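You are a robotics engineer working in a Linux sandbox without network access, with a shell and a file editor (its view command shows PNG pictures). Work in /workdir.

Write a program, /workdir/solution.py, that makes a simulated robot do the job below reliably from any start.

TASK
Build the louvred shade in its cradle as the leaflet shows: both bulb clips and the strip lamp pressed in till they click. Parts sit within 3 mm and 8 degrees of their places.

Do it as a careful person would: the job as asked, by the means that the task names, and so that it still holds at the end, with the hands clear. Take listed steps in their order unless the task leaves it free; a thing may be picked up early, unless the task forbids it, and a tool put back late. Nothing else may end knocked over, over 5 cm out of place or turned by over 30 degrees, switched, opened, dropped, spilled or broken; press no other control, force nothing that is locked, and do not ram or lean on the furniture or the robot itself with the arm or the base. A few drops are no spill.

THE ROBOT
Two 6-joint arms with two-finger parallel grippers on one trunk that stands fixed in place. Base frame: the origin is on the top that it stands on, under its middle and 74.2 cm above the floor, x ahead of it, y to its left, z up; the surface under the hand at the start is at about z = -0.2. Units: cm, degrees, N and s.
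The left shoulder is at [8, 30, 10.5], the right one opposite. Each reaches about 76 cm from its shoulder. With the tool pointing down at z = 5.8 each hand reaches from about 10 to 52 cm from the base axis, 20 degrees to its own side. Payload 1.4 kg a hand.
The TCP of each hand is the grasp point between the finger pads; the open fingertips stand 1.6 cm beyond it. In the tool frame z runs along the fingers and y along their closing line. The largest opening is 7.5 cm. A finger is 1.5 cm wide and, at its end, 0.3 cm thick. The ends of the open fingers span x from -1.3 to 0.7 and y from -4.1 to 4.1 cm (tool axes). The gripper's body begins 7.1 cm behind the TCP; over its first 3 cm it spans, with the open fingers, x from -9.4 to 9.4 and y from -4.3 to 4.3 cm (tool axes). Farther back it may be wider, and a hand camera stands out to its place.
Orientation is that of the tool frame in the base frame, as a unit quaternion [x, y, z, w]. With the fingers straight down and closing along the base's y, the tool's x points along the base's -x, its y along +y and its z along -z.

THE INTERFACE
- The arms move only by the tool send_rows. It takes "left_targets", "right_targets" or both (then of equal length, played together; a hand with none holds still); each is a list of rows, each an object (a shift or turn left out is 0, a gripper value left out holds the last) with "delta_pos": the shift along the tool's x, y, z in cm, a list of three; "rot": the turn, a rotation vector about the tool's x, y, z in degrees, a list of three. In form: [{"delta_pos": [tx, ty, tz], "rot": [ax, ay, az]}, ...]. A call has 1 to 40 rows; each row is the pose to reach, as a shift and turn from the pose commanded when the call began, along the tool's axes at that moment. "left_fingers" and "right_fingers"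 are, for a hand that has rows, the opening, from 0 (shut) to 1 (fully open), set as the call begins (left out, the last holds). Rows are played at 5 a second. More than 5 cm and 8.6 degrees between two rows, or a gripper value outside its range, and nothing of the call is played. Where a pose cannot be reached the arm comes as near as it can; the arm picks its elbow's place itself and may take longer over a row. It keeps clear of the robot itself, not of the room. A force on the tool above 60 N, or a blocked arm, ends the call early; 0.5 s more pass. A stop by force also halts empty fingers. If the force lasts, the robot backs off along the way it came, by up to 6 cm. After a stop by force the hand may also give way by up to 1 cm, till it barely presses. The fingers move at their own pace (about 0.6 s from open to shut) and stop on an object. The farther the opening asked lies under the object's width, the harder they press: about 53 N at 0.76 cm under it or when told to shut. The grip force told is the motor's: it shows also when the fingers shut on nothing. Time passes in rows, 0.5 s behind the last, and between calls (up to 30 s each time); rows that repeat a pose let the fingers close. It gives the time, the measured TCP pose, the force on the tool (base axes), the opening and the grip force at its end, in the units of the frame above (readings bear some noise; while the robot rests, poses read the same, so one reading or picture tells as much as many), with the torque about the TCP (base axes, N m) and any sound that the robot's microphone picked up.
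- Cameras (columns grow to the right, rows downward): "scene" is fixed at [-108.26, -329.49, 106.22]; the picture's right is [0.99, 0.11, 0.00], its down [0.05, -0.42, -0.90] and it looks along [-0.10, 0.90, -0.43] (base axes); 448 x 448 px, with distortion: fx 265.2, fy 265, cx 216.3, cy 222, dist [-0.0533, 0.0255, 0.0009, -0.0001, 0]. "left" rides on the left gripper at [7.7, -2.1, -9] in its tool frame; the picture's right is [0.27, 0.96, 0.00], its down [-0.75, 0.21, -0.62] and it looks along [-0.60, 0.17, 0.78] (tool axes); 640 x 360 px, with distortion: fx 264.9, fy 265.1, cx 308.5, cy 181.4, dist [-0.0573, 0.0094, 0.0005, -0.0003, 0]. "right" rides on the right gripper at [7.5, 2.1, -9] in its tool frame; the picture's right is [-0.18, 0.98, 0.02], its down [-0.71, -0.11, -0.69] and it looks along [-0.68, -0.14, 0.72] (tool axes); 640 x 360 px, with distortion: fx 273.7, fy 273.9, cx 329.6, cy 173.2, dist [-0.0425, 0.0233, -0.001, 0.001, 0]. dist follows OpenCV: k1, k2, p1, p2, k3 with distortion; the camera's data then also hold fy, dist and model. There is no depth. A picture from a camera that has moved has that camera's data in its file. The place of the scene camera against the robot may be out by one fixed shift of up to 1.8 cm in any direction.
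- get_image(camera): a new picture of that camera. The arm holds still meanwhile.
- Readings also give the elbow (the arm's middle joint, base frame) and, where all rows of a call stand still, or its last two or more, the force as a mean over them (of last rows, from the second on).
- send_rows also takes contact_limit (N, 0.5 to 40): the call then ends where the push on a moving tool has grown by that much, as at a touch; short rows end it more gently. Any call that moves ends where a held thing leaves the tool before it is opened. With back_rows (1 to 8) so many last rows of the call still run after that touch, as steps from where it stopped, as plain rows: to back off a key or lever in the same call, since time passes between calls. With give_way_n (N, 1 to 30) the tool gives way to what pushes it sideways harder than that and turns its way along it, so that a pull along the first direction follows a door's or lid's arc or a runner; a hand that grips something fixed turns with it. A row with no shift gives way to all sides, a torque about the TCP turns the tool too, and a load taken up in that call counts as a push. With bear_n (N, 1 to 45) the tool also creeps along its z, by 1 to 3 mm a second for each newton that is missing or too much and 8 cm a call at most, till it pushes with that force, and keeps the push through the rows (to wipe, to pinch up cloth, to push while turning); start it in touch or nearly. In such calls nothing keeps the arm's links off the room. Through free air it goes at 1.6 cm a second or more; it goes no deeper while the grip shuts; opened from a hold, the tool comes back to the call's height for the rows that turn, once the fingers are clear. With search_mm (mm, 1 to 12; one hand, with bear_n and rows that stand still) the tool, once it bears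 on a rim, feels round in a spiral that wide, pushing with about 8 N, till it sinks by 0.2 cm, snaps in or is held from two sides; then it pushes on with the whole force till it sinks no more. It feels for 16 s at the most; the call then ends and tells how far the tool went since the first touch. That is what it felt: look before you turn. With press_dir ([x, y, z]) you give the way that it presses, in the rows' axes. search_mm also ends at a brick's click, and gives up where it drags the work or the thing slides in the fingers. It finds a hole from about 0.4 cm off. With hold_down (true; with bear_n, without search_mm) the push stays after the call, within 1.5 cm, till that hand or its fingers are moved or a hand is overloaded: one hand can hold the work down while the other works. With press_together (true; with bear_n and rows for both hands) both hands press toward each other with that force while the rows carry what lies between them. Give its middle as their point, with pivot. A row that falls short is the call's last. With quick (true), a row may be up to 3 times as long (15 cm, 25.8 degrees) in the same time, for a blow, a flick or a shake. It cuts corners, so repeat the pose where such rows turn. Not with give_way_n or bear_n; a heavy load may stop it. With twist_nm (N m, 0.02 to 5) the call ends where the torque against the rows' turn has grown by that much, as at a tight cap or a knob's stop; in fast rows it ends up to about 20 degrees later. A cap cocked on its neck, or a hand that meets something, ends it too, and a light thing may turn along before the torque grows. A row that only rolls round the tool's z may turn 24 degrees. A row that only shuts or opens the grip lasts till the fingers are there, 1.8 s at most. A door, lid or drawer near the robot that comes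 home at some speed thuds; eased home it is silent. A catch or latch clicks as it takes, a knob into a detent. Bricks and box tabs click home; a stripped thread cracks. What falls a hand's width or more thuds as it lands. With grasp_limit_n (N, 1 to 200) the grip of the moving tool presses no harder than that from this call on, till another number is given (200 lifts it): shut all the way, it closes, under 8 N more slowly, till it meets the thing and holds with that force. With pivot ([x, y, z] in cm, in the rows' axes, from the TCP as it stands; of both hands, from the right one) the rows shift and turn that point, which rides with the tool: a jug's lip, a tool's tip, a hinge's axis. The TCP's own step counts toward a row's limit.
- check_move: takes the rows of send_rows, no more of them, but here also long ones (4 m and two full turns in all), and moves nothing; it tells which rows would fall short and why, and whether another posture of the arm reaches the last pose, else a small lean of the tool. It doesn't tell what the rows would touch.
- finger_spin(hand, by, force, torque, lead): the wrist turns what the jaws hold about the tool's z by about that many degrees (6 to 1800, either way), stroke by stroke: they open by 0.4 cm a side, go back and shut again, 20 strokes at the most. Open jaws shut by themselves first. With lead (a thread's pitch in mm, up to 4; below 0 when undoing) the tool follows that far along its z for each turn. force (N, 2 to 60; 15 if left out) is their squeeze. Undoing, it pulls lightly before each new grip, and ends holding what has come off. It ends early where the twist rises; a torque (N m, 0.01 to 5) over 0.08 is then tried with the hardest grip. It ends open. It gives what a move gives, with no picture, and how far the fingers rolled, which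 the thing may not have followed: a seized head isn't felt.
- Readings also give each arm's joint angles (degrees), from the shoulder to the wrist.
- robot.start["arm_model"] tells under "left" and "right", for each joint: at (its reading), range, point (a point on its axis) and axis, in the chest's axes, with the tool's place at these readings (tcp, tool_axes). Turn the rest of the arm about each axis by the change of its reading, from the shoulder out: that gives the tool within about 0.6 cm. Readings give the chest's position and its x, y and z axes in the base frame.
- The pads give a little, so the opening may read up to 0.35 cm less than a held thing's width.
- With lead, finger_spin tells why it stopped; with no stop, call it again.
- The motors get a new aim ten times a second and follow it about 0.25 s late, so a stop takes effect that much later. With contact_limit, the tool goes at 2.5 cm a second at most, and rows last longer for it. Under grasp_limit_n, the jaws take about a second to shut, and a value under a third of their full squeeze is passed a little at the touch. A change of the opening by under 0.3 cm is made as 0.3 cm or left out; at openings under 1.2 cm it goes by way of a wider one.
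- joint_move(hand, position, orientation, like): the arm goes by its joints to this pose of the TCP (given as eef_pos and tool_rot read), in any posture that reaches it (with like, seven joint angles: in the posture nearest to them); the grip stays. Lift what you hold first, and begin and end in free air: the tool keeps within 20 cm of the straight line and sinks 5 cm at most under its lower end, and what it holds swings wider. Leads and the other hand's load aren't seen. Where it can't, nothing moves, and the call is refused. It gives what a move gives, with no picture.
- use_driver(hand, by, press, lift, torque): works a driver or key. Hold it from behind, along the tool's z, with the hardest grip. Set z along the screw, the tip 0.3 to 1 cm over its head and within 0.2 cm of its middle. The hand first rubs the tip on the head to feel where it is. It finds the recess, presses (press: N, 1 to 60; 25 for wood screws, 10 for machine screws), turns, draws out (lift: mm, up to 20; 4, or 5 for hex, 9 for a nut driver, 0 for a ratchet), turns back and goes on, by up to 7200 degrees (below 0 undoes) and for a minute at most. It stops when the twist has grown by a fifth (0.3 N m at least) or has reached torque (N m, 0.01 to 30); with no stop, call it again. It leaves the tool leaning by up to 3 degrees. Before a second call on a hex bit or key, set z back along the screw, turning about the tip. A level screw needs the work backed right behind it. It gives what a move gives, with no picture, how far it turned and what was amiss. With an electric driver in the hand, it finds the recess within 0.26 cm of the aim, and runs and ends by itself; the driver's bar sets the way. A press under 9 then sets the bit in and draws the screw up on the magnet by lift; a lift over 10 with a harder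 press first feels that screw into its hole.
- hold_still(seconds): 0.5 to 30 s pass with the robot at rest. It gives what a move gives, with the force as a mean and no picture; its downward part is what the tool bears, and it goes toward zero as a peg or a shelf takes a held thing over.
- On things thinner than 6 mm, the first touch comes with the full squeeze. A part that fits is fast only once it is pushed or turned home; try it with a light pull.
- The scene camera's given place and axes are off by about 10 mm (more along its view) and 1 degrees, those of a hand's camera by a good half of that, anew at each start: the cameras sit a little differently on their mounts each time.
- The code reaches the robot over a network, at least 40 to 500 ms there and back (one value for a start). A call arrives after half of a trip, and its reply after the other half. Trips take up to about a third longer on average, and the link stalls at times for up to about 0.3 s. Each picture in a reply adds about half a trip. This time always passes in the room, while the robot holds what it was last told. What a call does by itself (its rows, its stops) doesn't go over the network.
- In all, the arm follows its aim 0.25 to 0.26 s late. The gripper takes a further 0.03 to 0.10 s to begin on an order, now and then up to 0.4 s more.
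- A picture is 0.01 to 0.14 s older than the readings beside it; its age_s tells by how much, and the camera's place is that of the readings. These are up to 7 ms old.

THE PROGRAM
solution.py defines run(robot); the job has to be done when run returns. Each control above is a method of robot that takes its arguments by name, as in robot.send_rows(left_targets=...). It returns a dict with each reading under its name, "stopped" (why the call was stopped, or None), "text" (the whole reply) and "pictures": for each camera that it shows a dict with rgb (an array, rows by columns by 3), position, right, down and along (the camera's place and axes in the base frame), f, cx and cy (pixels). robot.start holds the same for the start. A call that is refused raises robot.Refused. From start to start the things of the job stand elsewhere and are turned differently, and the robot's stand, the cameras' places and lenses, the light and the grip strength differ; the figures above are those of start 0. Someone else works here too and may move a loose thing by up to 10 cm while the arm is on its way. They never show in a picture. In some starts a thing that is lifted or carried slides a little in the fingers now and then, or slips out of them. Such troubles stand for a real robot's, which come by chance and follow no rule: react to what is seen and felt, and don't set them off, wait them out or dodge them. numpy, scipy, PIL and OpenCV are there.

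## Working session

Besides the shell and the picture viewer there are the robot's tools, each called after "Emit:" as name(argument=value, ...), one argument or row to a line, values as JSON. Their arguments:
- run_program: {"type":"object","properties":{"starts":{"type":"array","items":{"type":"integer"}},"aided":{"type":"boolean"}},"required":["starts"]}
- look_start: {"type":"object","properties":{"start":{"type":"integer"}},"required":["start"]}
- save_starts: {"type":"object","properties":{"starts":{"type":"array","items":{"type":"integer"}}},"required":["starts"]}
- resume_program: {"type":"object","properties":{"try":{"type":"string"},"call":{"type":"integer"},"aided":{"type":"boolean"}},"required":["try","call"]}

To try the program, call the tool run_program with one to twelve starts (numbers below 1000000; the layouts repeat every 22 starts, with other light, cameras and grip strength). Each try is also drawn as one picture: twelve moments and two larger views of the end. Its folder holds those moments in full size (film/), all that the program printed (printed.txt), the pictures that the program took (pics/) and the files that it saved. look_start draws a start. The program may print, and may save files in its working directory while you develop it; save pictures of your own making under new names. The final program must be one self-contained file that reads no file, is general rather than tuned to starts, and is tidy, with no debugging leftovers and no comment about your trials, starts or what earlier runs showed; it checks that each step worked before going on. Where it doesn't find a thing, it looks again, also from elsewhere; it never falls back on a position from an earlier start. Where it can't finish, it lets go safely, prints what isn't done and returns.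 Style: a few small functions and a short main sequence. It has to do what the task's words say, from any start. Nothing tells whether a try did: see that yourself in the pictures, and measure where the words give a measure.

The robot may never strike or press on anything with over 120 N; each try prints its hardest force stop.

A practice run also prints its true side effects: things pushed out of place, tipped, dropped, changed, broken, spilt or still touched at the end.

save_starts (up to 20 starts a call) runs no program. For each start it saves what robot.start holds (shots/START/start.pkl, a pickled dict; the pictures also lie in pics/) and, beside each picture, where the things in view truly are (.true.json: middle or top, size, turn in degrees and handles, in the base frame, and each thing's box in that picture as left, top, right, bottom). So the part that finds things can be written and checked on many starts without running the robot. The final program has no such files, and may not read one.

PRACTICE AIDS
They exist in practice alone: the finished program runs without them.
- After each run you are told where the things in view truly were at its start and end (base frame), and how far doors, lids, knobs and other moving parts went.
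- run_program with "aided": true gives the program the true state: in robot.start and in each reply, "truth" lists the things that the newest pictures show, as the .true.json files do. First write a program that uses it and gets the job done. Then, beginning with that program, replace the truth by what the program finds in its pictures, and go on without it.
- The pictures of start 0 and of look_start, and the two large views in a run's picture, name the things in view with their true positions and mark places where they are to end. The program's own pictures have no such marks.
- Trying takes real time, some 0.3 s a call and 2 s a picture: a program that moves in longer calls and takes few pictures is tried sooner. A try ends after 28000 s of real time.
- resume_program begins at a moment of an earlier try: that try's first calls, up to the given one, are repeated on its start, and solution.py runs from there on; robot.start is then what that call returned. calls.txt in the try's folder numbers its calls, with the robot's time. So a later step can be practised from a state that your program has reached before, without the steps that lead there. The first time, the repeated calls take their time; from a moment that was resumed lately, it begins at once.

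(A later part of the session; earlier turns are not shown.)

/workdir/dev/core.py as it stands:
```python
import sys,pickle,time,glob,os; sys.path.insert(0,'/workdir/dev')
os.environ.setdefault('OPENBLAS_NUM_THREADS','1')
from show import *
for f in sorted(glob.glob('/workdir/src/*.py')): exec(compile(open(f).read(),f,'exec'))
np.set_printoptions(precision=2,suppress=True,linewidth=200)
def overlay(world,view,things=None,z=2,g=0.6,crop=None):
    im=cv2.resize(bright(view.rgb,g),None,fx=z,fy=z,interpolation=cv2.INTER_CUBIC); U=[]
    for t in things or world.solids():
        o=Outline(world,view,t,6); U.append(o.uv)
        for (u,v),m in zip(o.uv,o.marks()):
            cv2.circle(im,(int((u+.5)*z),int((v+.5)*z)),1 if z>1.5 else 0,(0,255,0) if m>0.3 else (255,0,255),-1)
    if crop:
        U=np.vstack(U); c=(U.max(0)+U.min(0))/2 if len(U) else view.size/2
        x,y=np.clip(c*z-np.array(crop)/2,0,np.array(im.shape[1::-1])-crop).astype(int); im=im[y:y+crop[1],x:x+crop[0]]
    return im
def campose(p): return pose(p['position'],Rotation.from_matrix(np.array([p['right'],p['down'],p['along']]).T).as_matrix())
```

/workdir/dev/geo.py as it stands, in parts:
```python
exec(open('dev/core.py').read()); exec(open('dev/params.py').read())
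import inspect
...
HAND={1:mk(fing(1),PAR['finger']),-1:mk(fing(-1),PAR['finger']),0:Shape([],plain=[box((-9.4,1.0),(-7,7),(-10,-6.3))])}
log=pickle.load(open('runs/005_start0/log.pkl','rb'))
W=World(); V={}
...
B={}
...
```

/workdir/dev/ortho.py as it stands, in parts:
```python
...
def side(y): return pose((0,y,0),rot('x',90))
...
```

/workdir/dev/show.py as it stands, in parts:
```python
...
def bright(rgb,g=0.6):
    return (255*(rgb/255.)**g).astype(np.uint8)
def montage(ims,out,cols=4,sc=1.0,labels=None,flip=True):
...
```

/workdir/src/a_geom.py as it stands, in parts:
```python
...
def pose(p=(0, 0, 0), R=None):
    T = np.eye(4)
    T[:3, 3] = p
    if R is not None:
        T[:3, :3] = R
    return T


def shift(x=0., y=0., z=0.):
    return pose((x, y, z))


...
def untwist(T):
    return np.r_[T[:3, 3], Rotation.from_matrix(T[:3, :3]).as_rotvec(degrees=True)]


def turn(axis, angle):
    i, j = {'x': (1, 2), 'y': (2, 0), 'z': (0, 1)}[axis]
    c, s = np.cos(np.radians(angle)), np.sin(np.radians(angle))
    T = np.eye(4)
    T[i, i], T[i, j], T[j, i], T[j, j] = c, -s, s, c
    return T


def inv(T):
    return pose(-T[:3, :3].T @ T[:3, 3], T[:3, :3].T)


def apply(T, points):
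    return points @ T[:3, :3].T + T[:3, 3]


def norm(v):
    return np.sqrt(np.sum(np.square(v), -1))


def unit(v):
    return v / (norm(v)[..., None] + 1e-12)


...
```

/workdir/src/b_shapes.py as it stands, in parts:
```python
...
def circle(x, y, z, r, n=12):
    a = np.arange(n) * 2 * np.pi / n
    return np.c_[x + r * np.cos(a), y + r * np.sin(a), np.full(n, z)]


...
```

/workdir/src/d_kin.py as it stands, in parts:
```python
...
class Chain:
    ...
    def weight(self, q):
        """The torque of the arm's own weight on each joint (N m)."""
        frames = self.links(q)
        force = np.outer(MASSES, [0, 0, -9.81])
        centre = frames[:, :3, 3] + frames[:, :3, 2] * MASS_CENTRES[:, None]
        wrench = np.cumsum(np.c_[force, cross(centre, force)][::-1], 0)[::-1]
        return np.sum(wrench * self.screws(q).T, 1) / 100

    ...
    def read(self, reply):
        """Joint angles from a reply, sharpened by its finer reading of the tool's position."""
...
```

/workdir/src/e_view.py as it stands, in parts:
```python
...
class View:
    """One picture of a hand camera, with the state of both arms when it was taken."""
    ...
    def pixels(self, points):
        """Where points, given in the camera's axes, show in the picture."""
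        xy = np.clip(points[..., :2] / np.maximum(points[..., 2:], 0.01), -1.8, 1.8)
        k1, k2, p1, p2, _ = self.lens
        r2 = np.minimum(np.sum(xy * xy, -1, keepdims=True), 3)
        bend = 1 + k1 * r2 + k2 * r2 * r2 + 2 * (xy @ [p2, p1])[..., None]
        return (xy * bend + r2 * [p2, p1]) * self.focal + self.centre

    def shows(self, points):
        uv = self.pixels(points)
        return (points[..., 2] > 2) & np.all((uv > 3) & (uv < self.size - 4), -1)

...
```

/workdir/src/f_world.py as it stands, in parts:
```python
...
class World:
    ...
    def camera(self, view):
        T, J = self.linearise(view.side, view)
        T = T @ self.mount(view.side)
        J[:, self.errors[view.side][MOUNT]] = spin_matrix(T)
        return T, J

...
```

Emit:
run_program(
  starts=[0,1,2,22],
  aided=true,
)

```text
start 0: the program ran to its end; ended at 291 s after 73 calls; force stops 0; side effects: none; picture: runs/009_start0/film.png
truly, at the start (base frame, cm): slotted trough middle [27.1, 20.4, 2.5], turned 53.0 degrees; brass louvre middle [34.6, -26.3, 1.6], turned 5.0 degrees; brass louvre middle [37.6, -26.0, 1.6], turned 5.0 degrees; brass louvre middle [40.6, -25.8, 1.6], turned 5.0 degrees; brass louvre middle [43.5, -25.5, 1.6], turned 5.0 degrees; brass louvre middle [46.4, -25.3, 1.6], turned 5.0 degrees; brass louvre middle [49.2, -25.1, 1.6], turned 5.0 degrees; walnut end cheek middle [31.7, -26.5, 3.4], turned 5.0 degrees; walnut end cheek middle [52.2, -24.8, 3.4], turned 5.0 degrees; bulb clip middle [39.5, -36.1, 0.6], turned 39.0 degrees; strip lamp middle [47.8, 1.9, 1.9], turned -85.0 degrees; dimmer packet middle [29.0, -39.8, 1.1], turned -47.0 degrees; white spares box inner wall middle [41.5, -52.7, -0.1], turned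 to 0.0 degrees (shut 90.0, open 0.0); white spares box wall top middle [40.6, -55.2, -0.1], turned to 0.0 degrees (shut 90.0, open 0.0); white spares box front wall middle [39.7, -57.7, -0.1], turned to -0.0 degrees (shut 90.0, open 0.0); leaflet middle [61.2, 3.8, 13.0], turned -85.0 degrees
truly, at the end (base frame, cm): slotted trough middle [27.1, 20.4, 2.5], turned 53.0 degrees; brass louvre middle [34.6, -26.3, 1.6], turned 5.0 degrees; brass louvre middle [37.6, -26.0, 1.6], turned 5.0 degrees; brass louvre middle [40.6, -25.8, 1.6], turned 5.0 degrees; brass louvre middle [43.5, -25.5, 1.6], turned 5.0 degrees; brass louvre middle [46.4, -25.3, 1.6], turned 5.0 degrees; brass louvre middle [49.2, -25.1, 1.6], turned 5.0 degrees; walnut end cheek middle [31.7, -26.5, 3.4], turned 5.0 degrees; walnut end cheek middle [52.2, -24.8, 3.4], turned 5.0 degrees; bulb clip middle [39.5, -36.1, 0.6], turned 39.0 degrees; strip lamp middle [47.8, 1.9, 1.9], turned -85.0 degrees; leaflet middle [61.2, 3.8, 13.0], turned -85.0 degrees; dimmer packet middle [29.0, -39.8, 1.1], turned -47.0 degrees
truly, parts that move: white spares box inner wall turns from 90 (shut) to 0 (open) degrees: 0 at the start, 0 to 0 on the way, 0 at the end; white spares box wall top turns from 90 (shut) to 0 (open) degrees: 0 at the start, 0 to 0 on the way, 0 at the end; white spares box front wall turns from 90 (shut) to 0 (open) degrees: -0 at the start, -0 to -0 on the way, -0 at the end
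1.1 None [-0.11 -0.51  1.33 -1.71  0.6   2.5 ]
20 0.25 1 [ 0.52  0.67 -1.17  0.83  0.59  0.67] [0.09 0.22 0.13 0.06 0.11 0.11]
20 0.25 -1 [-0.33 -1.07  0.93 -0.94 -0.59 -0.57] [0.08 0.06 0.07 0.06 0.1  0.18]
20 0.6 1 [ 0.52  0.63 -1.21  0.96  0.6   0.86] [0.12 0.1  0.09 0.09 0.04 0.11]
20 0.6 -1 [-0.37 -0.89  0.8  -0.81 -0.62 -0.72] [0.05 0.08 0.16 0.16 0.04 0.04]
20 1.2 1 [ 0.53  0.64 -1.16  0.85  0.58  0.84] [0.09 0.09 0.07 0.04 0.08 0.12]
20 1.2 -1 [-0.54 -0.97  0.75 -0.8  -0.82 -0.93] [0.09 0.14 0.19 0.14 0.06 0.14]
w [0.   3.34 5.01 0.   0.   0.  ]
28 0.25 1 [ 0.5   1.16 -1.26  1.03  0.6   0.84] [0.06 0.13 0.15 0.11 0.08 0.13]
28 0.25 -1 [-0.51 -1.7   0.93 -1.07 -0.78 -0.86] [0.03 0.19 0.23 0.16 0.04 0.12]
28 0.6 1 [ 0.45  1.07 -1.21  0.94  0.68  0.78] [0.06 0.11 0.17 0.07 0.1  0.13]
28 0.6 -1 [-0.4  -1.48  0.82 -0.9  -0.62 -0.8 ] [0.09 0.16 0.12 0.15 0.11 0.08]
28 1.2 1 [ 0.48  1.12 -1.3   1.    0.61  0.87] [0.04 0.11 0.18 0.18 0.09 0.04]
28 1.2 -1 [-0.47 -1.42  0.7  -0.86 -0.7  -0.8 ] [0.07 0.1  0.09 0.13 0.1  0.1 ]
w [0.   7.08 5.01 0.   0.   0.  ]
36 0.25 1 [ 0.45  1.5  -1.2   0.89  0.52  0.79] [0.1  0.07 0.1  0.14 0.05 0.14]
36 0.25 -1 [-2.47  0.7  -1.95  0.94 -2.06 -2.12] [1.34 0.46 0.51 0.11 1.4  1.34]
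36 0.6 1 [-3.9   0.25 -4.38  1.26 -3.78 -3.49] [0.04 0.17 0.31 0.18 0.06 0.07]
36 0.6 -1 [-5.84 -0.75 -4.67  0.95 -5.59 -6.01] [1.08 0.53 0.14 0.12 0.78 1.02]
36 1.2 1 [-7.1  -1.31 -6.38  1.21 -6.54 -7.34] [0.04 0.05 0.13 0.12 0.1  0.11]
36 1.2 -1 [-8.96 -2.1  -6.6   1.06 -7.98 -9.83] [0.82 0.34 0.29 0.12 0.73 1.01]
w [ 0.   10.61  4.93  0.06  0.    0.  ]

start 1: the program ran to its end; ended at 294 s after 73 calls; force stops 0; side effects: none; picture: runs/009_start1/film.png
truly, at the start (base frame, cm): slotted trough middle [28.6, 21.9, 2.1], turned -160.0 degrees; brass louvre middle [36.6, -26.2, 1.2], turned 6.0 degrees; brass louvre middle [39.3, -25.9, 1.2], turned 6.0 degrees; brass louvre middle [42.1, -25.6, 1.2], turned 6.0 degrees; brass louvre middle [44.9, -25.3, 1.2], turned 6.0 degrees; brass louvre middle [47.6, -25.0, 1.2], turned 6.0 degrees; brass louvre middle [50.4, -24.7, 1.2], turned 6.0 degrees; walnut end cheek middle [33.7, -26.5, 2.9], turned 6.0 degrees; walnut end cheek middle [53.1, -24.4, 2.9], turned 6.0 degrees; strip lamp middle [48.6, 2.3, 1.6], turned -84.0 degrees; dimmer packet middle [31.3, -38.8, 0.8], turned -37.0 degrees; white spares box right front ear middle [31.1, -52.4, -0.4], turned to -0.0 degrees (shut 90.0, open 0.0); white spares box inner wall middle [44.9, -54.6, -0.4], turned to 0.0 degrees (shut 90.0, open 0.0); white spares box wall top middle [43.6, -56.9, -0.4], turned to 0.0 degrees (shut 90.0, open 0.0); white spares box front wall middle [42.2, -59.2, -0.4], turned to -0.0 degrees (shut 90.0, open 0.0); leaflet middle [62.6, 3.3, 12.7], turned -82.0 degrees
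truly, at the end (base frame, cm): slotted trough middle [28.6, 21.9, 2.1], turned -160.0 degrees; reflector strip middle [20.1, -1.9, 0.1], turned -82.0 degrees; brass louvre middle [36.6, -26.2, 1.2], turned 6.0 degrees; brass louvre middle [39.3, -25.9, 1.2], turned 6.0 degrees; brass louvre middle [42.1, -25.6, 1.2], turned 6.0 degrees; brass louvre middle [44.9, -25.3, 1.2], turned 6.0 degrees; brass louvre middle [47.6, -25.0, 1.2], turned 6.0 degrees; brass louvre middle [50.4, -24.7, 1.2], turned 6.0 degrees; walnut end cheek middle [33.7, -26.5, 2.9], turned 6.0 degrees; bulb clip middle [27.9, -10.4, 0.3], turned 141.0 degrees; bulb clip middle [26.5, -4.1, 0.3], turned 129.0 degrees; strip lamp middle [48.6, 2.3, 1.6], turned -84.0 degrees; leaflet middle [62.6, 3.3, 12.7], turned -82.0 degrees; dimmer packet middle [31.3, -38.8, 0.8], turned -37.0 degrees
truly, parts that move: white spares box right front ear turns from 90 (shut) to 0 (open) degrees: -0 at the start, -0 to -0 on the way, -0 at the end; white spares box inner wall turns from 90 (shut) to 0 (open) degrees: 0 at the start, 0 to 0 on the way, 0 at the end; white spares box wall top turns from 90 (shut) to 0 (open) degrees: 0 at the start, 0 to 0 on the way, 0 at the end; white spares box front wall turns from 90 (shut) to 0 (open) degrees: -0 at the start, -0 to -0 on the way, -0 at the end
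1.1 None [-0.11 -0.31  1.23 -1.62  0.6   2.7 ]
20 0.25 1 [ 0.33  0.71 -1.12  0.79  0.51  0.87] [0.1  0.13 0.12 0.14 0.08 0.1 ]
20 0.25 -1 [-0.6  -0.96  0.95 -0.83 -0.85 -0.95] [0.09 0.08 0.06 0.05 0.12 0.12]
20 0.6 1 [ 0.44  0.67 -1.19  0.82  0.6   0.83] [0.04 0.08 0.08 0.09 0.09 0.17]
20 0.6 -1 [-0.36 -0.75  0.74 -0.7  -0.68 -0.87] [0.07 0.06 0.07 0.05 0.08 0.11]
20 1.2 1 [ 0.42  0.68 -1.14  0.74  0.59  0.94] [0.13 0.16 0.11 0.08 0.07 0.06]
20 1.2 -1 [-0.46 -0.91  0.85 -0.78 -0.73 -0.88] [0.03 0.16 0.09 0.08 0.06 0.05]
w [0.   3.34 5.01 0.   0.   0.  ]
28 0.25 1 [ 0.5   0.95 -1.05  0.65  0.68  0.98] [0.07 0.17 0.25 0.25 0.11 0.09]
28 0.25 -1 [-0.45 -1.55  0.88 -0.87 -0.71 -0.76] [0.02 0.2  0.23 0.21 0.05 0.05]
28 0.6 1 [ 0.45  1.23 -1.34  0.9   0.63  0.96] [0.04 0.06 0.06 0.06 0.03 0.11]
28 0.6 -1 [-0.32 -1.42  0.7  -0.68 -0.56 -0.89] [0.08 0.16 0.11 0.11 0.07 0.13]
28 1.2 1 [ 0.45  1.02 -1.07  0.73  0.59  0.77] [0.1  0.12 0.08 0.13 0.04 0.21]
28 1.2 -1 [-0.31 -1.49  0.85 -0.78 -0.58 -0.87] [0.11 0.19 0.2  0.16 0.07 0.05]
w [0.   7.08 5.01 0.   0.   0.  ]
36 0.25 1 [ 0.35  1.48 -1.26  0.92  0.52  0.87] [0.05 0.32 0.49 0.4  0.04 0.09]
36 0.25 -1 [-2.94  0.53 -1.75  0.34 -2.42 -2.47] [1.06 0.3  0.65 0.09 1.14 1.05]
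36 0.6 1 [-4.35  0.23 -4.49  1.06 -4.17 -4.03] [0.04 0.07 0.13 0.2  0.02 0.14]
36 0.6 -1 [-6.44 -0.77 -4.55  0.79 -5.9  -6.39] [0.94 0.59 0.1  0.15 0.65 1.15]
36 1.2 1 [-7.68 -1.09 -6.88  1.27 -6.79 -8.  ] [0.06 0.23 0.28 0.26 0.06 0.21]
36 1.2 -1 [ -9.6   -2.11  -6.74   1.01  -8.26 -10.38] [0.84 0.51 0.17 0.14 0.79 1.14]
w [ 0.   10.61  4.93  0.06  0.    0.  ]

start 2: the program ran to its end; ended at 314 s after 73 calls; force stops 0; side effects: none; picture: runs/009_start2/film.png
truly, at the start (base frame, cm): slotted trough middle [36.4, 24.3, 1.7], turned 151.0 degrees; reflector strip middle [16.6, -1.7, -0.3], turned 84.0 degrees; brass louvre middle [35.4, -28.7, 0.8], turned 1.0 degrees; brass louvre middle [38.3, -28.6, 0.8], turned 1.0 degrees; brass louvre middle [41.1, -28.6, 0.8], turned 1.0 degrees; brass louvre middle [43.8, -28.6, 0.8], turned 1.0 degrees; brass louvre middle [46.8, -28.5, 0.8], turned 1.0 degrees; brass louvre middle [49.4, -28.5, 0.8], turned 1.0 degrees; walnut end cheek middle [32.6, -28.7, 2.5], turned 1.0 degrees; walnut end cheek middle [52.3, -28.4, 2.5], turned 1.0 degrees; strip lamp middle [50.2, -1.5, 1.1], turned -89.0 degrees; dimmer packet middle [34.5, -42.6, 1.3], turned -12.0 degrees; white spares box inner wall middle [35.5, -52.1, -0.8], turned to 0.0 degrees (shut 90.0, open 0.0); white spares box wall top middle [35.1, -54.7, -0.8], turned to 0.0 degrees (shut 90.0, open 0.0); white spares box front wall middle [34.8, -57.3, -0.8], turned to -0.0 degrees (shut 90.0, open 0.0); white spares box left front ear middle [47.7, -58.9, -0.8], turned to -0.0 degrees (shut 90.0, open 0.0)
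truly, at the end (base frame, cm): slotted trough middle [36.4, 24.3, 1.7], turned 151.0 degrees; reflector strip middle [16.6, -1.7, -0.3], turned 84.0 degrees; brass louvre middle [35.4, -28.7, 0.8], turned 1.0 degrees; brass louvre middle [38.3, -28.6, 0.8], turned 1.0 degrees; brass louvre middle [41.1, -28.6, 0.8], turned 1.0 degrees; brass louvre middle [43.8, -28.6, 0.8], turned 1.0 degrees; brass louvre middle [46.8, -28.5, 0.8], turned 1.0 degrees; brass louvre middle [49.4, -28.5, 0.8], turned 1.0 degrees; walnut end cheek middle [32.6, -28.7, 2.5], turned 1.0 degrees; walnut end cheek middle [52.3, -28.4, 2.5], turned 1.0 degrees; bulb clip middle [27.4, -8.0, -0.1], turned 79.0 degrees; strip lamp middle [50.2, -1.5, 1.1], turned -89.0 degrees; leaflet middle [64.3, 0.7, 12.3], turned -88.0 degrees; dimmer packet middle [34.5, -42.6, 1.3], turned -12.0 degrees
truly, parts that move: white spares box inner wall turns from 90 (shut) to 0 (open) degrees: 0 at the start, 0 to 0 on the way, 0 at the end; white spares box wall top turns from 90 (shut) to 0 (open) degrees: 0 at the start, 0 to 0 on the way, 0 at the end; white spares box front wall turns from 90 (shut) to 0 (open) degrees: -0 at the start, -0 to -0 on the way, -0 at the end; white spares box left front ear turns from 90 (shut) to 0 (open) degrees: -0 at the start, -0 to -0 on the way, -0 at the end
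1.2 None [-0.18 -0.15  1.04 -1.67  0.68  2.1 ]
20 0.25 1 [ 0.54  0.54 -1.13  0.77  0.88  0.8 ] [0.17 0.08 0.06 0.21 0.15 0.2 ]
20 0.25 -1 [-0.53 -0.86  0.76 -0.76 -0.9  -0.85] [0.08 0.05 0.1  0.07 0.03 0.22]
20 0.6 1 [ 0.31  0.63 -1.24  0.87  0.76  0.56] [0.16 0.1  0.2  0.16 0.13 0.15]
20 0.6 -1 [-0.33 -0.8   0.83 -0.87 -0.86 -0.67] [0.22 0.19 0.18 0.1  0.09 0.17]
20 1.2 1 [ 0.42  0.52 -1.08  0.66  0.86  0.77] [0.14 0.12 0.09 0.17 0.12 0.12]
20 1.2 -1 [-0.45 -0.79  0.8  -0.79 -0.79 -0.73] [0.08 0.21 0.16 0.17 0.07 0.08]
w [0.   3.34 5.01 0.   0.   0.  ]
28 0.25 1 [ 0.47  0.97 -1.02  0.74  0.9   0.71] [0.13 0.02 0.1  0.13 0.08 0.1 ]
28 0.25 -1 [-0.4  -1.38  0.65 -0.64 -0.71 -0.54] [0.15 0.18 0.21 0.21 0.06 0.18]
28 0.6 1 [ 0.4   0.96 -1.09  0.77  0.85  0.66] [0.11 0.11 0.13 0.12 0.1  0.13]
28 0.6 -1 [-0.42 -1.33  0.75 -0.67 -0.83 -0.64] [0.05 0.23 0.31 0.14 0.03 0.03]
28 1.2 1 [ 0.44  0.97 -1.17  0.86  0.81  0.68] [0.1  0.14 0.22 0.1  0.09 0.1 ]
28 1.2 -1 [-0.54 -1.21  0.54 -0.53 -0.96 -0.77] [0.09 0.11 0.14 0.06 0.06 0.08]
w [0.   7.08 5.01 0.   0.   0.  ]
36 0.25 1 [ 0.39  1.77 -1.67  1.34  0.87  0.64] [0.07 0.14 0.19 0.09 0.02 0.18]
36 0.25 -1 [-2.97  0.37 -2.05  0.79 -2.24 -2.72] [1.33 0.58 0.59 0.19 1.28 1.22]
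36 0.6 1 [-5.07 -0.01 -4.49  1.05 -4.4  -4.91] [0.05 0.3  0.26 0.21 0.07 0.04]
36 0.6 -1 [-6.84 -0.42 -5.27  0.94 -6.05 -7.11] [1.51 0.63 0.52 0.16 1.12 1.58]
36 1.2 1 [-8.63 -1.12 -7.97  1.07 -7.31 -9.27] [0.06 0.17 0.28 0.28 0.1  0.05]
36 1.2 -1 [-10.48  -2.25  -8.33   1.02  -8.6  -11.55] [0.8  0.79 0.12 0.18 0.68 1.04]
w [ 0.   10.61  4.93  0.06  0.    0.  ]

start 22: the program ran to its end; ended at 291 s after 73 calls; force stops 0; side effects: none; picture: runs/009_start22/film.png
truly, at the start (base frame, cm): slotted trough middle [27.1, 20.4, 2.5], turned 53.0 degrees; reflector strip middle [19.5, -10.9, 0.4], turned 101.0 degrees; brass louvre middle [34.6, -26.3, 1.6], turned 5.0 degrees; brass louvre middle [37.6, -26.0, 1.6], turned 5.0 degrees; brass louvre middle [40.6, -25.8, 1.6], turned 5.0 degrees; brass louvre middle [43.5, -25.5, 1.6], turned 5.0 degrees; brass louvre middle [46.4, -25.3, 1.6], turned 5.0 degrees; brass louvre middle [49.2, -25.1, 1.6], turned 5.0 degrees; walnut end cheek middle [31.7, -26.5, 3.4], turned 5.0 degrees; walnut end cheek middle [52.2, -24.8, 3.4], turned 5.0 degrees; bulb clip middle [39.5, -36.1, 0.6], turned 39.0 degrees; strip lamp middle [47.8, 1.9, 1.9], turned -85.0 degrees; dimmer packet middle [29.0, -39.8, 1.1], turned -47.0 degrees; white spares box inner wall middle [41.5, -52.7, -0.1], turned to 0.0 degrees (shut 90.0, open 0.0); white spares box wall top middle [40.6, -55.2, -0.1], turned to 0.0 degrees (shut 90.0, open 0.0); white spares box right front ear middle [27.6, -52.9, -0.1], turned to -0.0 degrees (shut 90.0, open 0.0)
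truly, at the end (base frame, cm): slotted trough middle [27.1, 20.4, 2.5], turned 53.0 degrees; reflector strip middle [19.5, -10.9, 0.4], turned 101.0 degrees; brass louvre middle [34.6, -26.3, 1.6], turned 5.0 degrees; brass louvre middle [37.6, -26.0, 1.6], turned 5.0 degrees; brass louvre middle [40.6, -25.8, 1.6], turned 5.0 degrees; brass louvre middle [43.5, -25.5, 1.6], turned 5.0 degrees; brass louvre middle [46.4, -25.3, 1.6], turned 5.0 degrees; brass louvre middle [49.2, -25.1, 1.6], turned 5.0 degrees; walnut end cheek middle [31.7, -26.5, 3.4], turned 5.0 degrees; walnut end cheek middle [52.2, -24.8, 3.4], turned 5.0 degrees; bulb clip middle [39.5, -36.1, 0.6], turned 39.0 degrees; strip lamp middle [47.8, 1.9, 1.9], turned -85.0 degrees; leaflet middle [61.2, 3.8, 13.0], turned -85.0 degrees; dimmer packet middle [29.0, -39.8, 1.1], turned -47.0 degrees
truly, parts that move: white spares box inner wall turns from 90 (shut) to 0 (open) degrees: 0 at the start, 0 to 0 on the way, 0 at the end; white spares box wall top turns from 90 (shut) to 0 (open) degrees: 0 at the start, 0 to 0 on the way, 0 at the end; white spares box right front ear turns from 90 (shut) to 0 (open) degrees: -0 at the start, -0 to -0 on the way, -0 at the end
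1.1 None [ 0.05 -0.32  1.21 -1.62  0.67  2.51]
20 0.25 1 [ 0.47  0.75 -1.19  0.92  0.52  0.75] [0.2  0.18 0.25 0.15 0.08 0.18]
20 0.25 -1 [-0.39 -0.87  0.86 -0.96 -0.66 -0.62] [0.13 0.17 0.11 0.11 0.16 0.24]
20 0.6 1 [ 0.45  0.66 -1.2   0.87  0.62  0.83] [0.14 0.14 0.08 0.07 0.09 0.2 ]
20 0.6 -1 [-0.4  -0.78  0.72 -0.8  -0.66 -0.7 ] [0.12 0.09 0.09 0.08 0.11 0.08]
20 1.2 1 [ 0.53  0.52 -1.08  0.84  0.65  0.86] [0.07 0.1  0.04 0.03 0.06 0.07]
20 1.2 -1 [-0.41 -0.82  0.83 -0.89 -0.76 -0.83] [0.14 0.08 0.02 0.07 0.12 0.12]
w [0.   3.34 5.01 0.   0.   0.  ]
28 0.25 1 [ 0.56  1.2  -1.3   0.92  0.66  0.83] [0.05 0.07 0.06 0.08 0.09 0.06]
28 0.25 -1 [-0.43 -1.65  0.94 -1.13 -0.69 -0.79] [0.05 0.2  0.16 0.12 0.09 0.14]
28 0.6 1 [ 0.51  1.01 -1.19  0.9   0.63  0.84] [0.13 0.08 0.07 0.05 0.15 0.13]
28 0.6 -1 [-0.53 -1.41  0.76 -0.9  -0.81 -0.89] [0.03 0.12 0.19 0.19 0.01 0.07]
28 1.2 1 [ 0.51  1.12 -1.22  0.85  0.64  0.9 ] [0.07 0.07 0.1  0.1  0.07 0.05]
28 1.2 -1 [-0.5  -1.51  0.83 -0.87 -0.76 -0.82] [0.1  0.17 0.21 0.13 0.16 0.08]
w [0.   7.08 5.01 0.   0.   0.  ]
36 0.25 1 [ 0.5   1.85 -1.68  1.38  0.65  0.74] [0.06 0.17 0.3  0.2  0.15 0.1 ]
36 0.25 -1 [-2.83  0.58 -2.3   1.04 -2.28 -2.52] [0.9  0.53 0.07 0.16 0.94 0.95]
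36 0.6 1 [-3.99  0.13 -3.99  1.13 -3.65 -3.61] [0.08 0.11 0.13 0.18 0.04 0.1 ]
36 0.6 -1 [-6.17 -0.5  -4.44  0.89 -5.62 -6.24] [0.94 0.27 0.37 0.1  0.65 1.05]
36 1.2 1 [-7.44 -0.93 -6.8   1.3  -6.59 -7.64] [0.09 0.2  0.35 0.2  0.08 0.12]
36 1.2 -1 [ -9.35  -1.79  -6.94   1.14  -8.05 -10.17] [0.79 0.68 0.13 0.17 0.75 0.98]
w [ 0.   10.61  4.93  0.06  0.    0.  ]
```

```bash
cd /workdir && cat > dev/t2.py <<'E'
exec(open('dev/geo.py').read())
x,wb=pickle.load(open('dev/state1.pkl','rb')); W.x=x[:len(W.x)]
for v,w in zip(views,wb): v.wobble=w
CAM={i:W.camera(V[i])[0] for i in V}; PO={n:W.pose(b) for n,b in B.items()}; PO['table']=W.pose(table)
for i in range(99,103):
    e=log[i]; po={}
    for h in SIDES:
        c=W.chains[h]; q=c.read(e['r']); po[h]=(q,c.weight(q),e['r'][h+'_finger_gap'])
    v=View('left',e['pic'],po); CAM[i]=W.camera(v)[0]; PO[i]=W.pose('right',v)
pickle.dump((CAM,PO),open('dev/cal5.pkl','wb'))
print({n:untwist(inv(PO['cradle'])@T) for n,T in PO.items()})
E
python dev/t2.py
cat > dev/orth.py <<'E'
exec(open('dev/core.py').read())
log=pickle.load(open('runs/005_start0/log.pkl','rb')); CAM,PO=pickle.load(open('dev/cal5.pkl','rb'))
def ortho(ids,T,u0,u1,v0,v1,ppc=40,g=0.55,s=0.975):
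    U,Vv=np.meshgrid(np.arange(u0,u1,1/ppc),np.arange(v1,v0,-1/ppc)); P=apply(T,s*np.stack([U,Vv,0*U],-1)); out=[]
    for i in ids:
        v=View('left',log[i]['pic'],None); uv=v.pixels(apply(inv(CAM[i]),P)).astype(np.float32)
        out.append(cv2.remap(bright(v.rgb,g),uv,None,cv2.INTER_CUBIC))
    o=np.mean(out,0).astype(np.uint8); st=1 if ppc>=25 else 2 if ppc>10 else 10
    for u in range(int(np.ceil(u0/st))*st,int(u1)+1,st):
        cv2.putText(o,str(u),(int((u-u0)*ppc)-5,o.shape[0]-3),0,0.35,(0,255,255),1)
        for v in range(int(np.ceil(v0/st))*st,int(v1)+1,st):
            cv2.circle(o,(round((u-u0)*ppc),round((v1-v)*ppc)),1,(0,255,255),-1); cv2.putText(o,str(v),(0,int((v1-v)*ppc)+3),0,0.35,(0,255,255),1)
    return o
top=lambda z:shift(z=z); side=lambda y:shift(y=y)@turn('x',90); end=lambda x:shift(x)@turn('z',90)@turn('x',90)
def best(T,n,p=(0,0,0)):
    sc={}
    for i in range(99):
        v=View('left',log[i]['pic'],None); P=apply(T,np.array([p],float)); c=apply(inv(CAM[i]),P)
        if v.shows(c)[0] and v.pixels(c)[0,1]<170 and log[i]['tag']=='view': d=CAM[i][:3,3]-P[0]; sc[i]=abs(unit(d)@T[:3,2])/norm(d)
    return sorted(sc,key=lambda i:-sc[i])[:n]
E
python - <<'E'
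exec(open('dev/orth.py').read())
ims=[];lab=[]
for n,p in (('l1',(4,.5,0)),('l3',(4,.5,0)),('l2',(-4,.5,0))):
    T=PO[n]@end(-.1)
    for i in best(T,4,p): ims.append(ortho([i],T,p[0]-2,p[0]+2,-.7,3.2,80)); lab.append(f'{n} {i}')
montage(ims,'pics/m.png',4,labels=lab,flip=False)
T=PO['lamp'].copy(); T=T@shift(z=-(inv(PO['table'])@T)[2,3]/.975); print((inv(PO['table'])@PO['lamp'])[2,3]/.975)
ims=[];lab=[]
for i in best(T@side(-1.5),5,(0,1,0)): ims.append(ortho([i],T@side(-1.5),-13,13,-1,5,30)); lab.append(i)
for i in best(T,3): ims.append(ortho([i],T@top(.4),-13,13,-3,3,30)); lab.append(i)
montage(ims,'pics/m2.png',2,labels=lab,flip=False)
montage([bright(log[i]['pic']['rgb']) for i in range(99,103)],'pics/m3.png',2,1.2)
E
```

```text
{'cradle': array([0., 0., 0., 0., 0., 0.]), 'trough': array([-23.09,  -7.62,  -0.06,  -0.04,   0.09, 137.95]), 'reflector': array([   7.43,  -17.66,   -0.01,    0.02,   -0.18, -173.1 ]), 'rack': array([23.97,  3.47, -0.09, -0.07, -0.01, 89.99]), 'l0': array([23.96, -3.83,  0.34,  2.53, -2.77, 89.95]), 'l1': array([23.97, -0.85,  0.33, -1.91,  1.49, 90.  ]), 'l2': array([23.97,  2.07,  0.33, -1.92,  1.62, 89.98]), 'l3': array([23.97,  4.99,  0.32, -2.18,  1.95, 89.99]), 'l4': array([23.97,  7.91,  0.33, -2.26,  1.67, 89.98]), 'l5': array([23.96, 10.84,  0.34,  3.15, -3.39, 90.05]), 'c0': array([23.97, -6.75,  0.34, -0.16, -0.02, 90.01]), 'c1': array([23.97, 13.74,  0.33, -0.04, -0.14, 90.  ]), 'lamp': array([-3.  , 11.63,  2.07, -0.08, -0.04, -0.04]), 'clip0': array([  27.9 ,  -14.59,    0.81,  124.89,    4.93, -124.9 ]), 'table': array([ -4.94, -36.94,  -0.  ,  -0.06,   0.06,  86.78]), 99: array([   7.54,   -7.11,   11.65, -122.63,  131.12,   -1.9 ]), 100: array([   7.44,   -7.05,   12.4 , -170.54,   54.24,    0.05]), 101: array([  7.37,  -7.09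,  11.7 , 175.7 ,  37.87,   1.84]), 102: array([  7.11,  -7.41,  11.71, -41.75, 174.08,  -0.37])}
2.1896461063621078
```

View /workdir/pics/m.png

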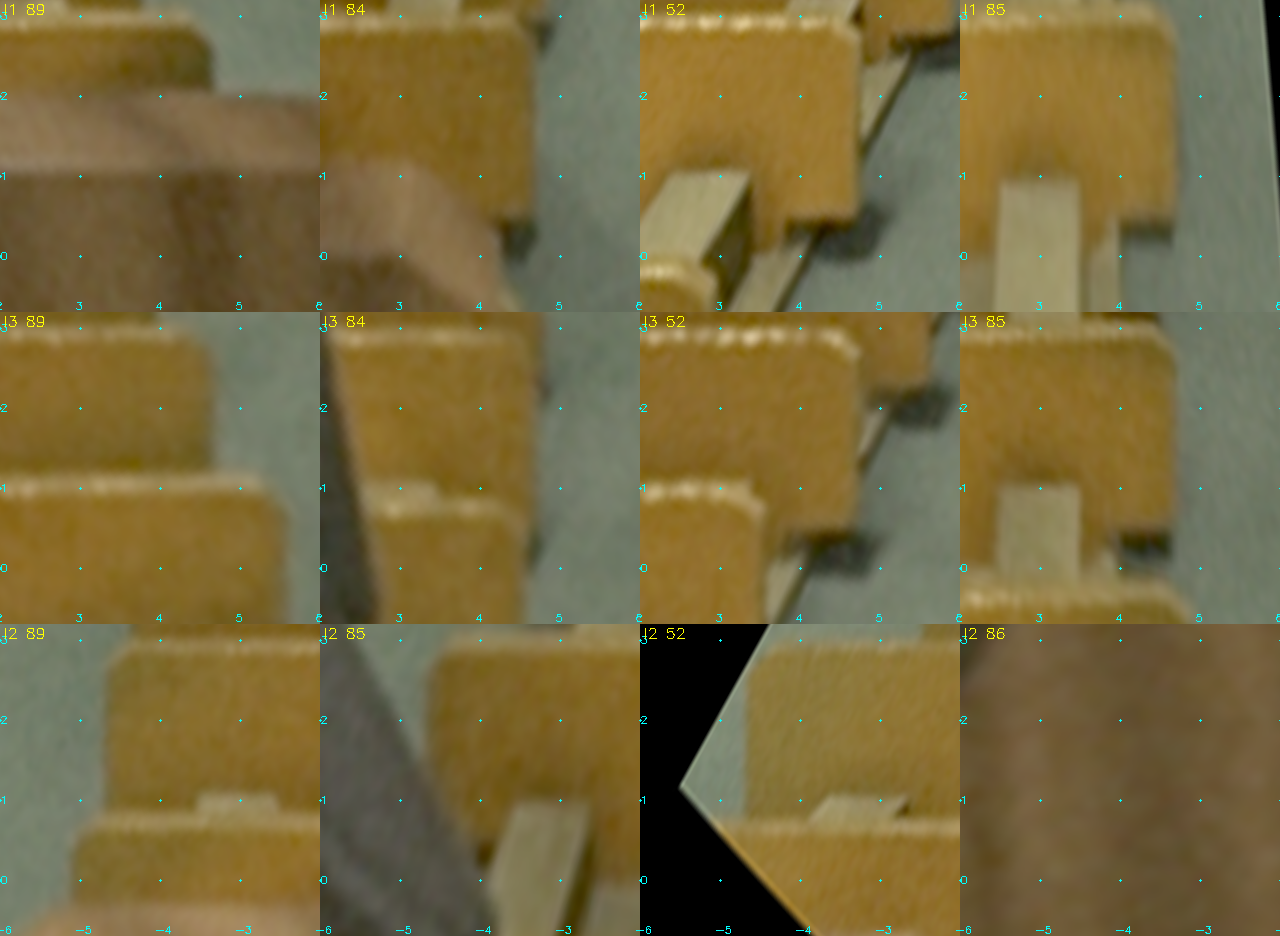

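View /workdir/pics/m2.png

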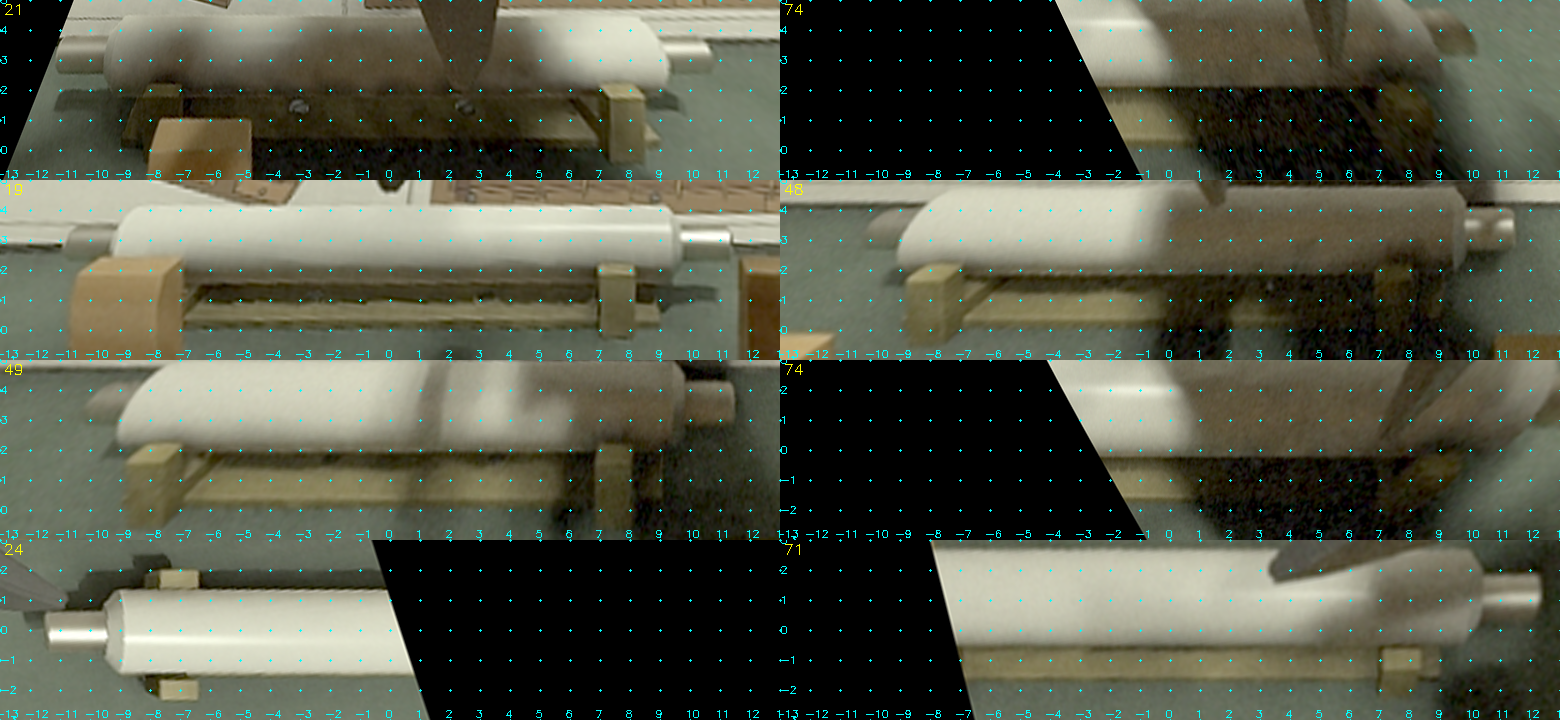

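View /workdir/pics/m3.png

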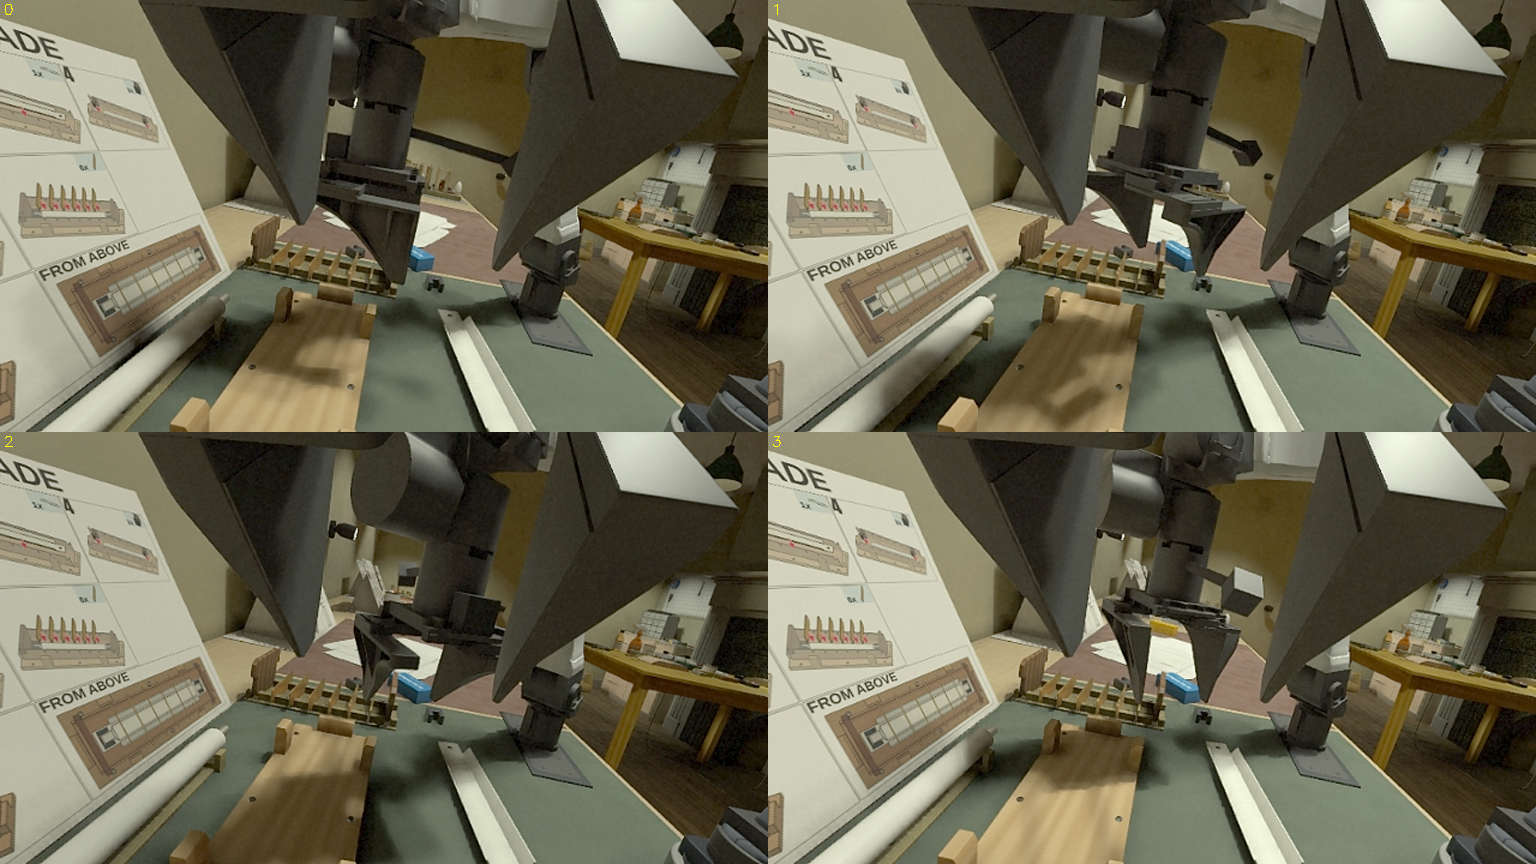

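```bash
cd /workdir && python - <<'E'
exec(open('dev/orth.py').read())
ims=[ortho([99],PO[99]@turn('x',-90),-14,12,-2,26,22,s=1),ortho([102],PO[102]@shift(-1)@turn('z',90)@turn('x',-90),-12,12,-2,26,22,s=1),ortho([101],PO[101]@shift(-6)@turn('z',90)@turn('x',-90),-12,12,-2,26,22,s=1)]
montage(ims,'pics/m.png',3,flip=False)
T=PO['table']
ims=[ortho(ids,T,-15,95,-75,75,4.5,s=1) for ids in ([4],[100],[0])]
montage(ims,'pics/m2.png',3,flip=False)
E
```

```text
(no output)
```

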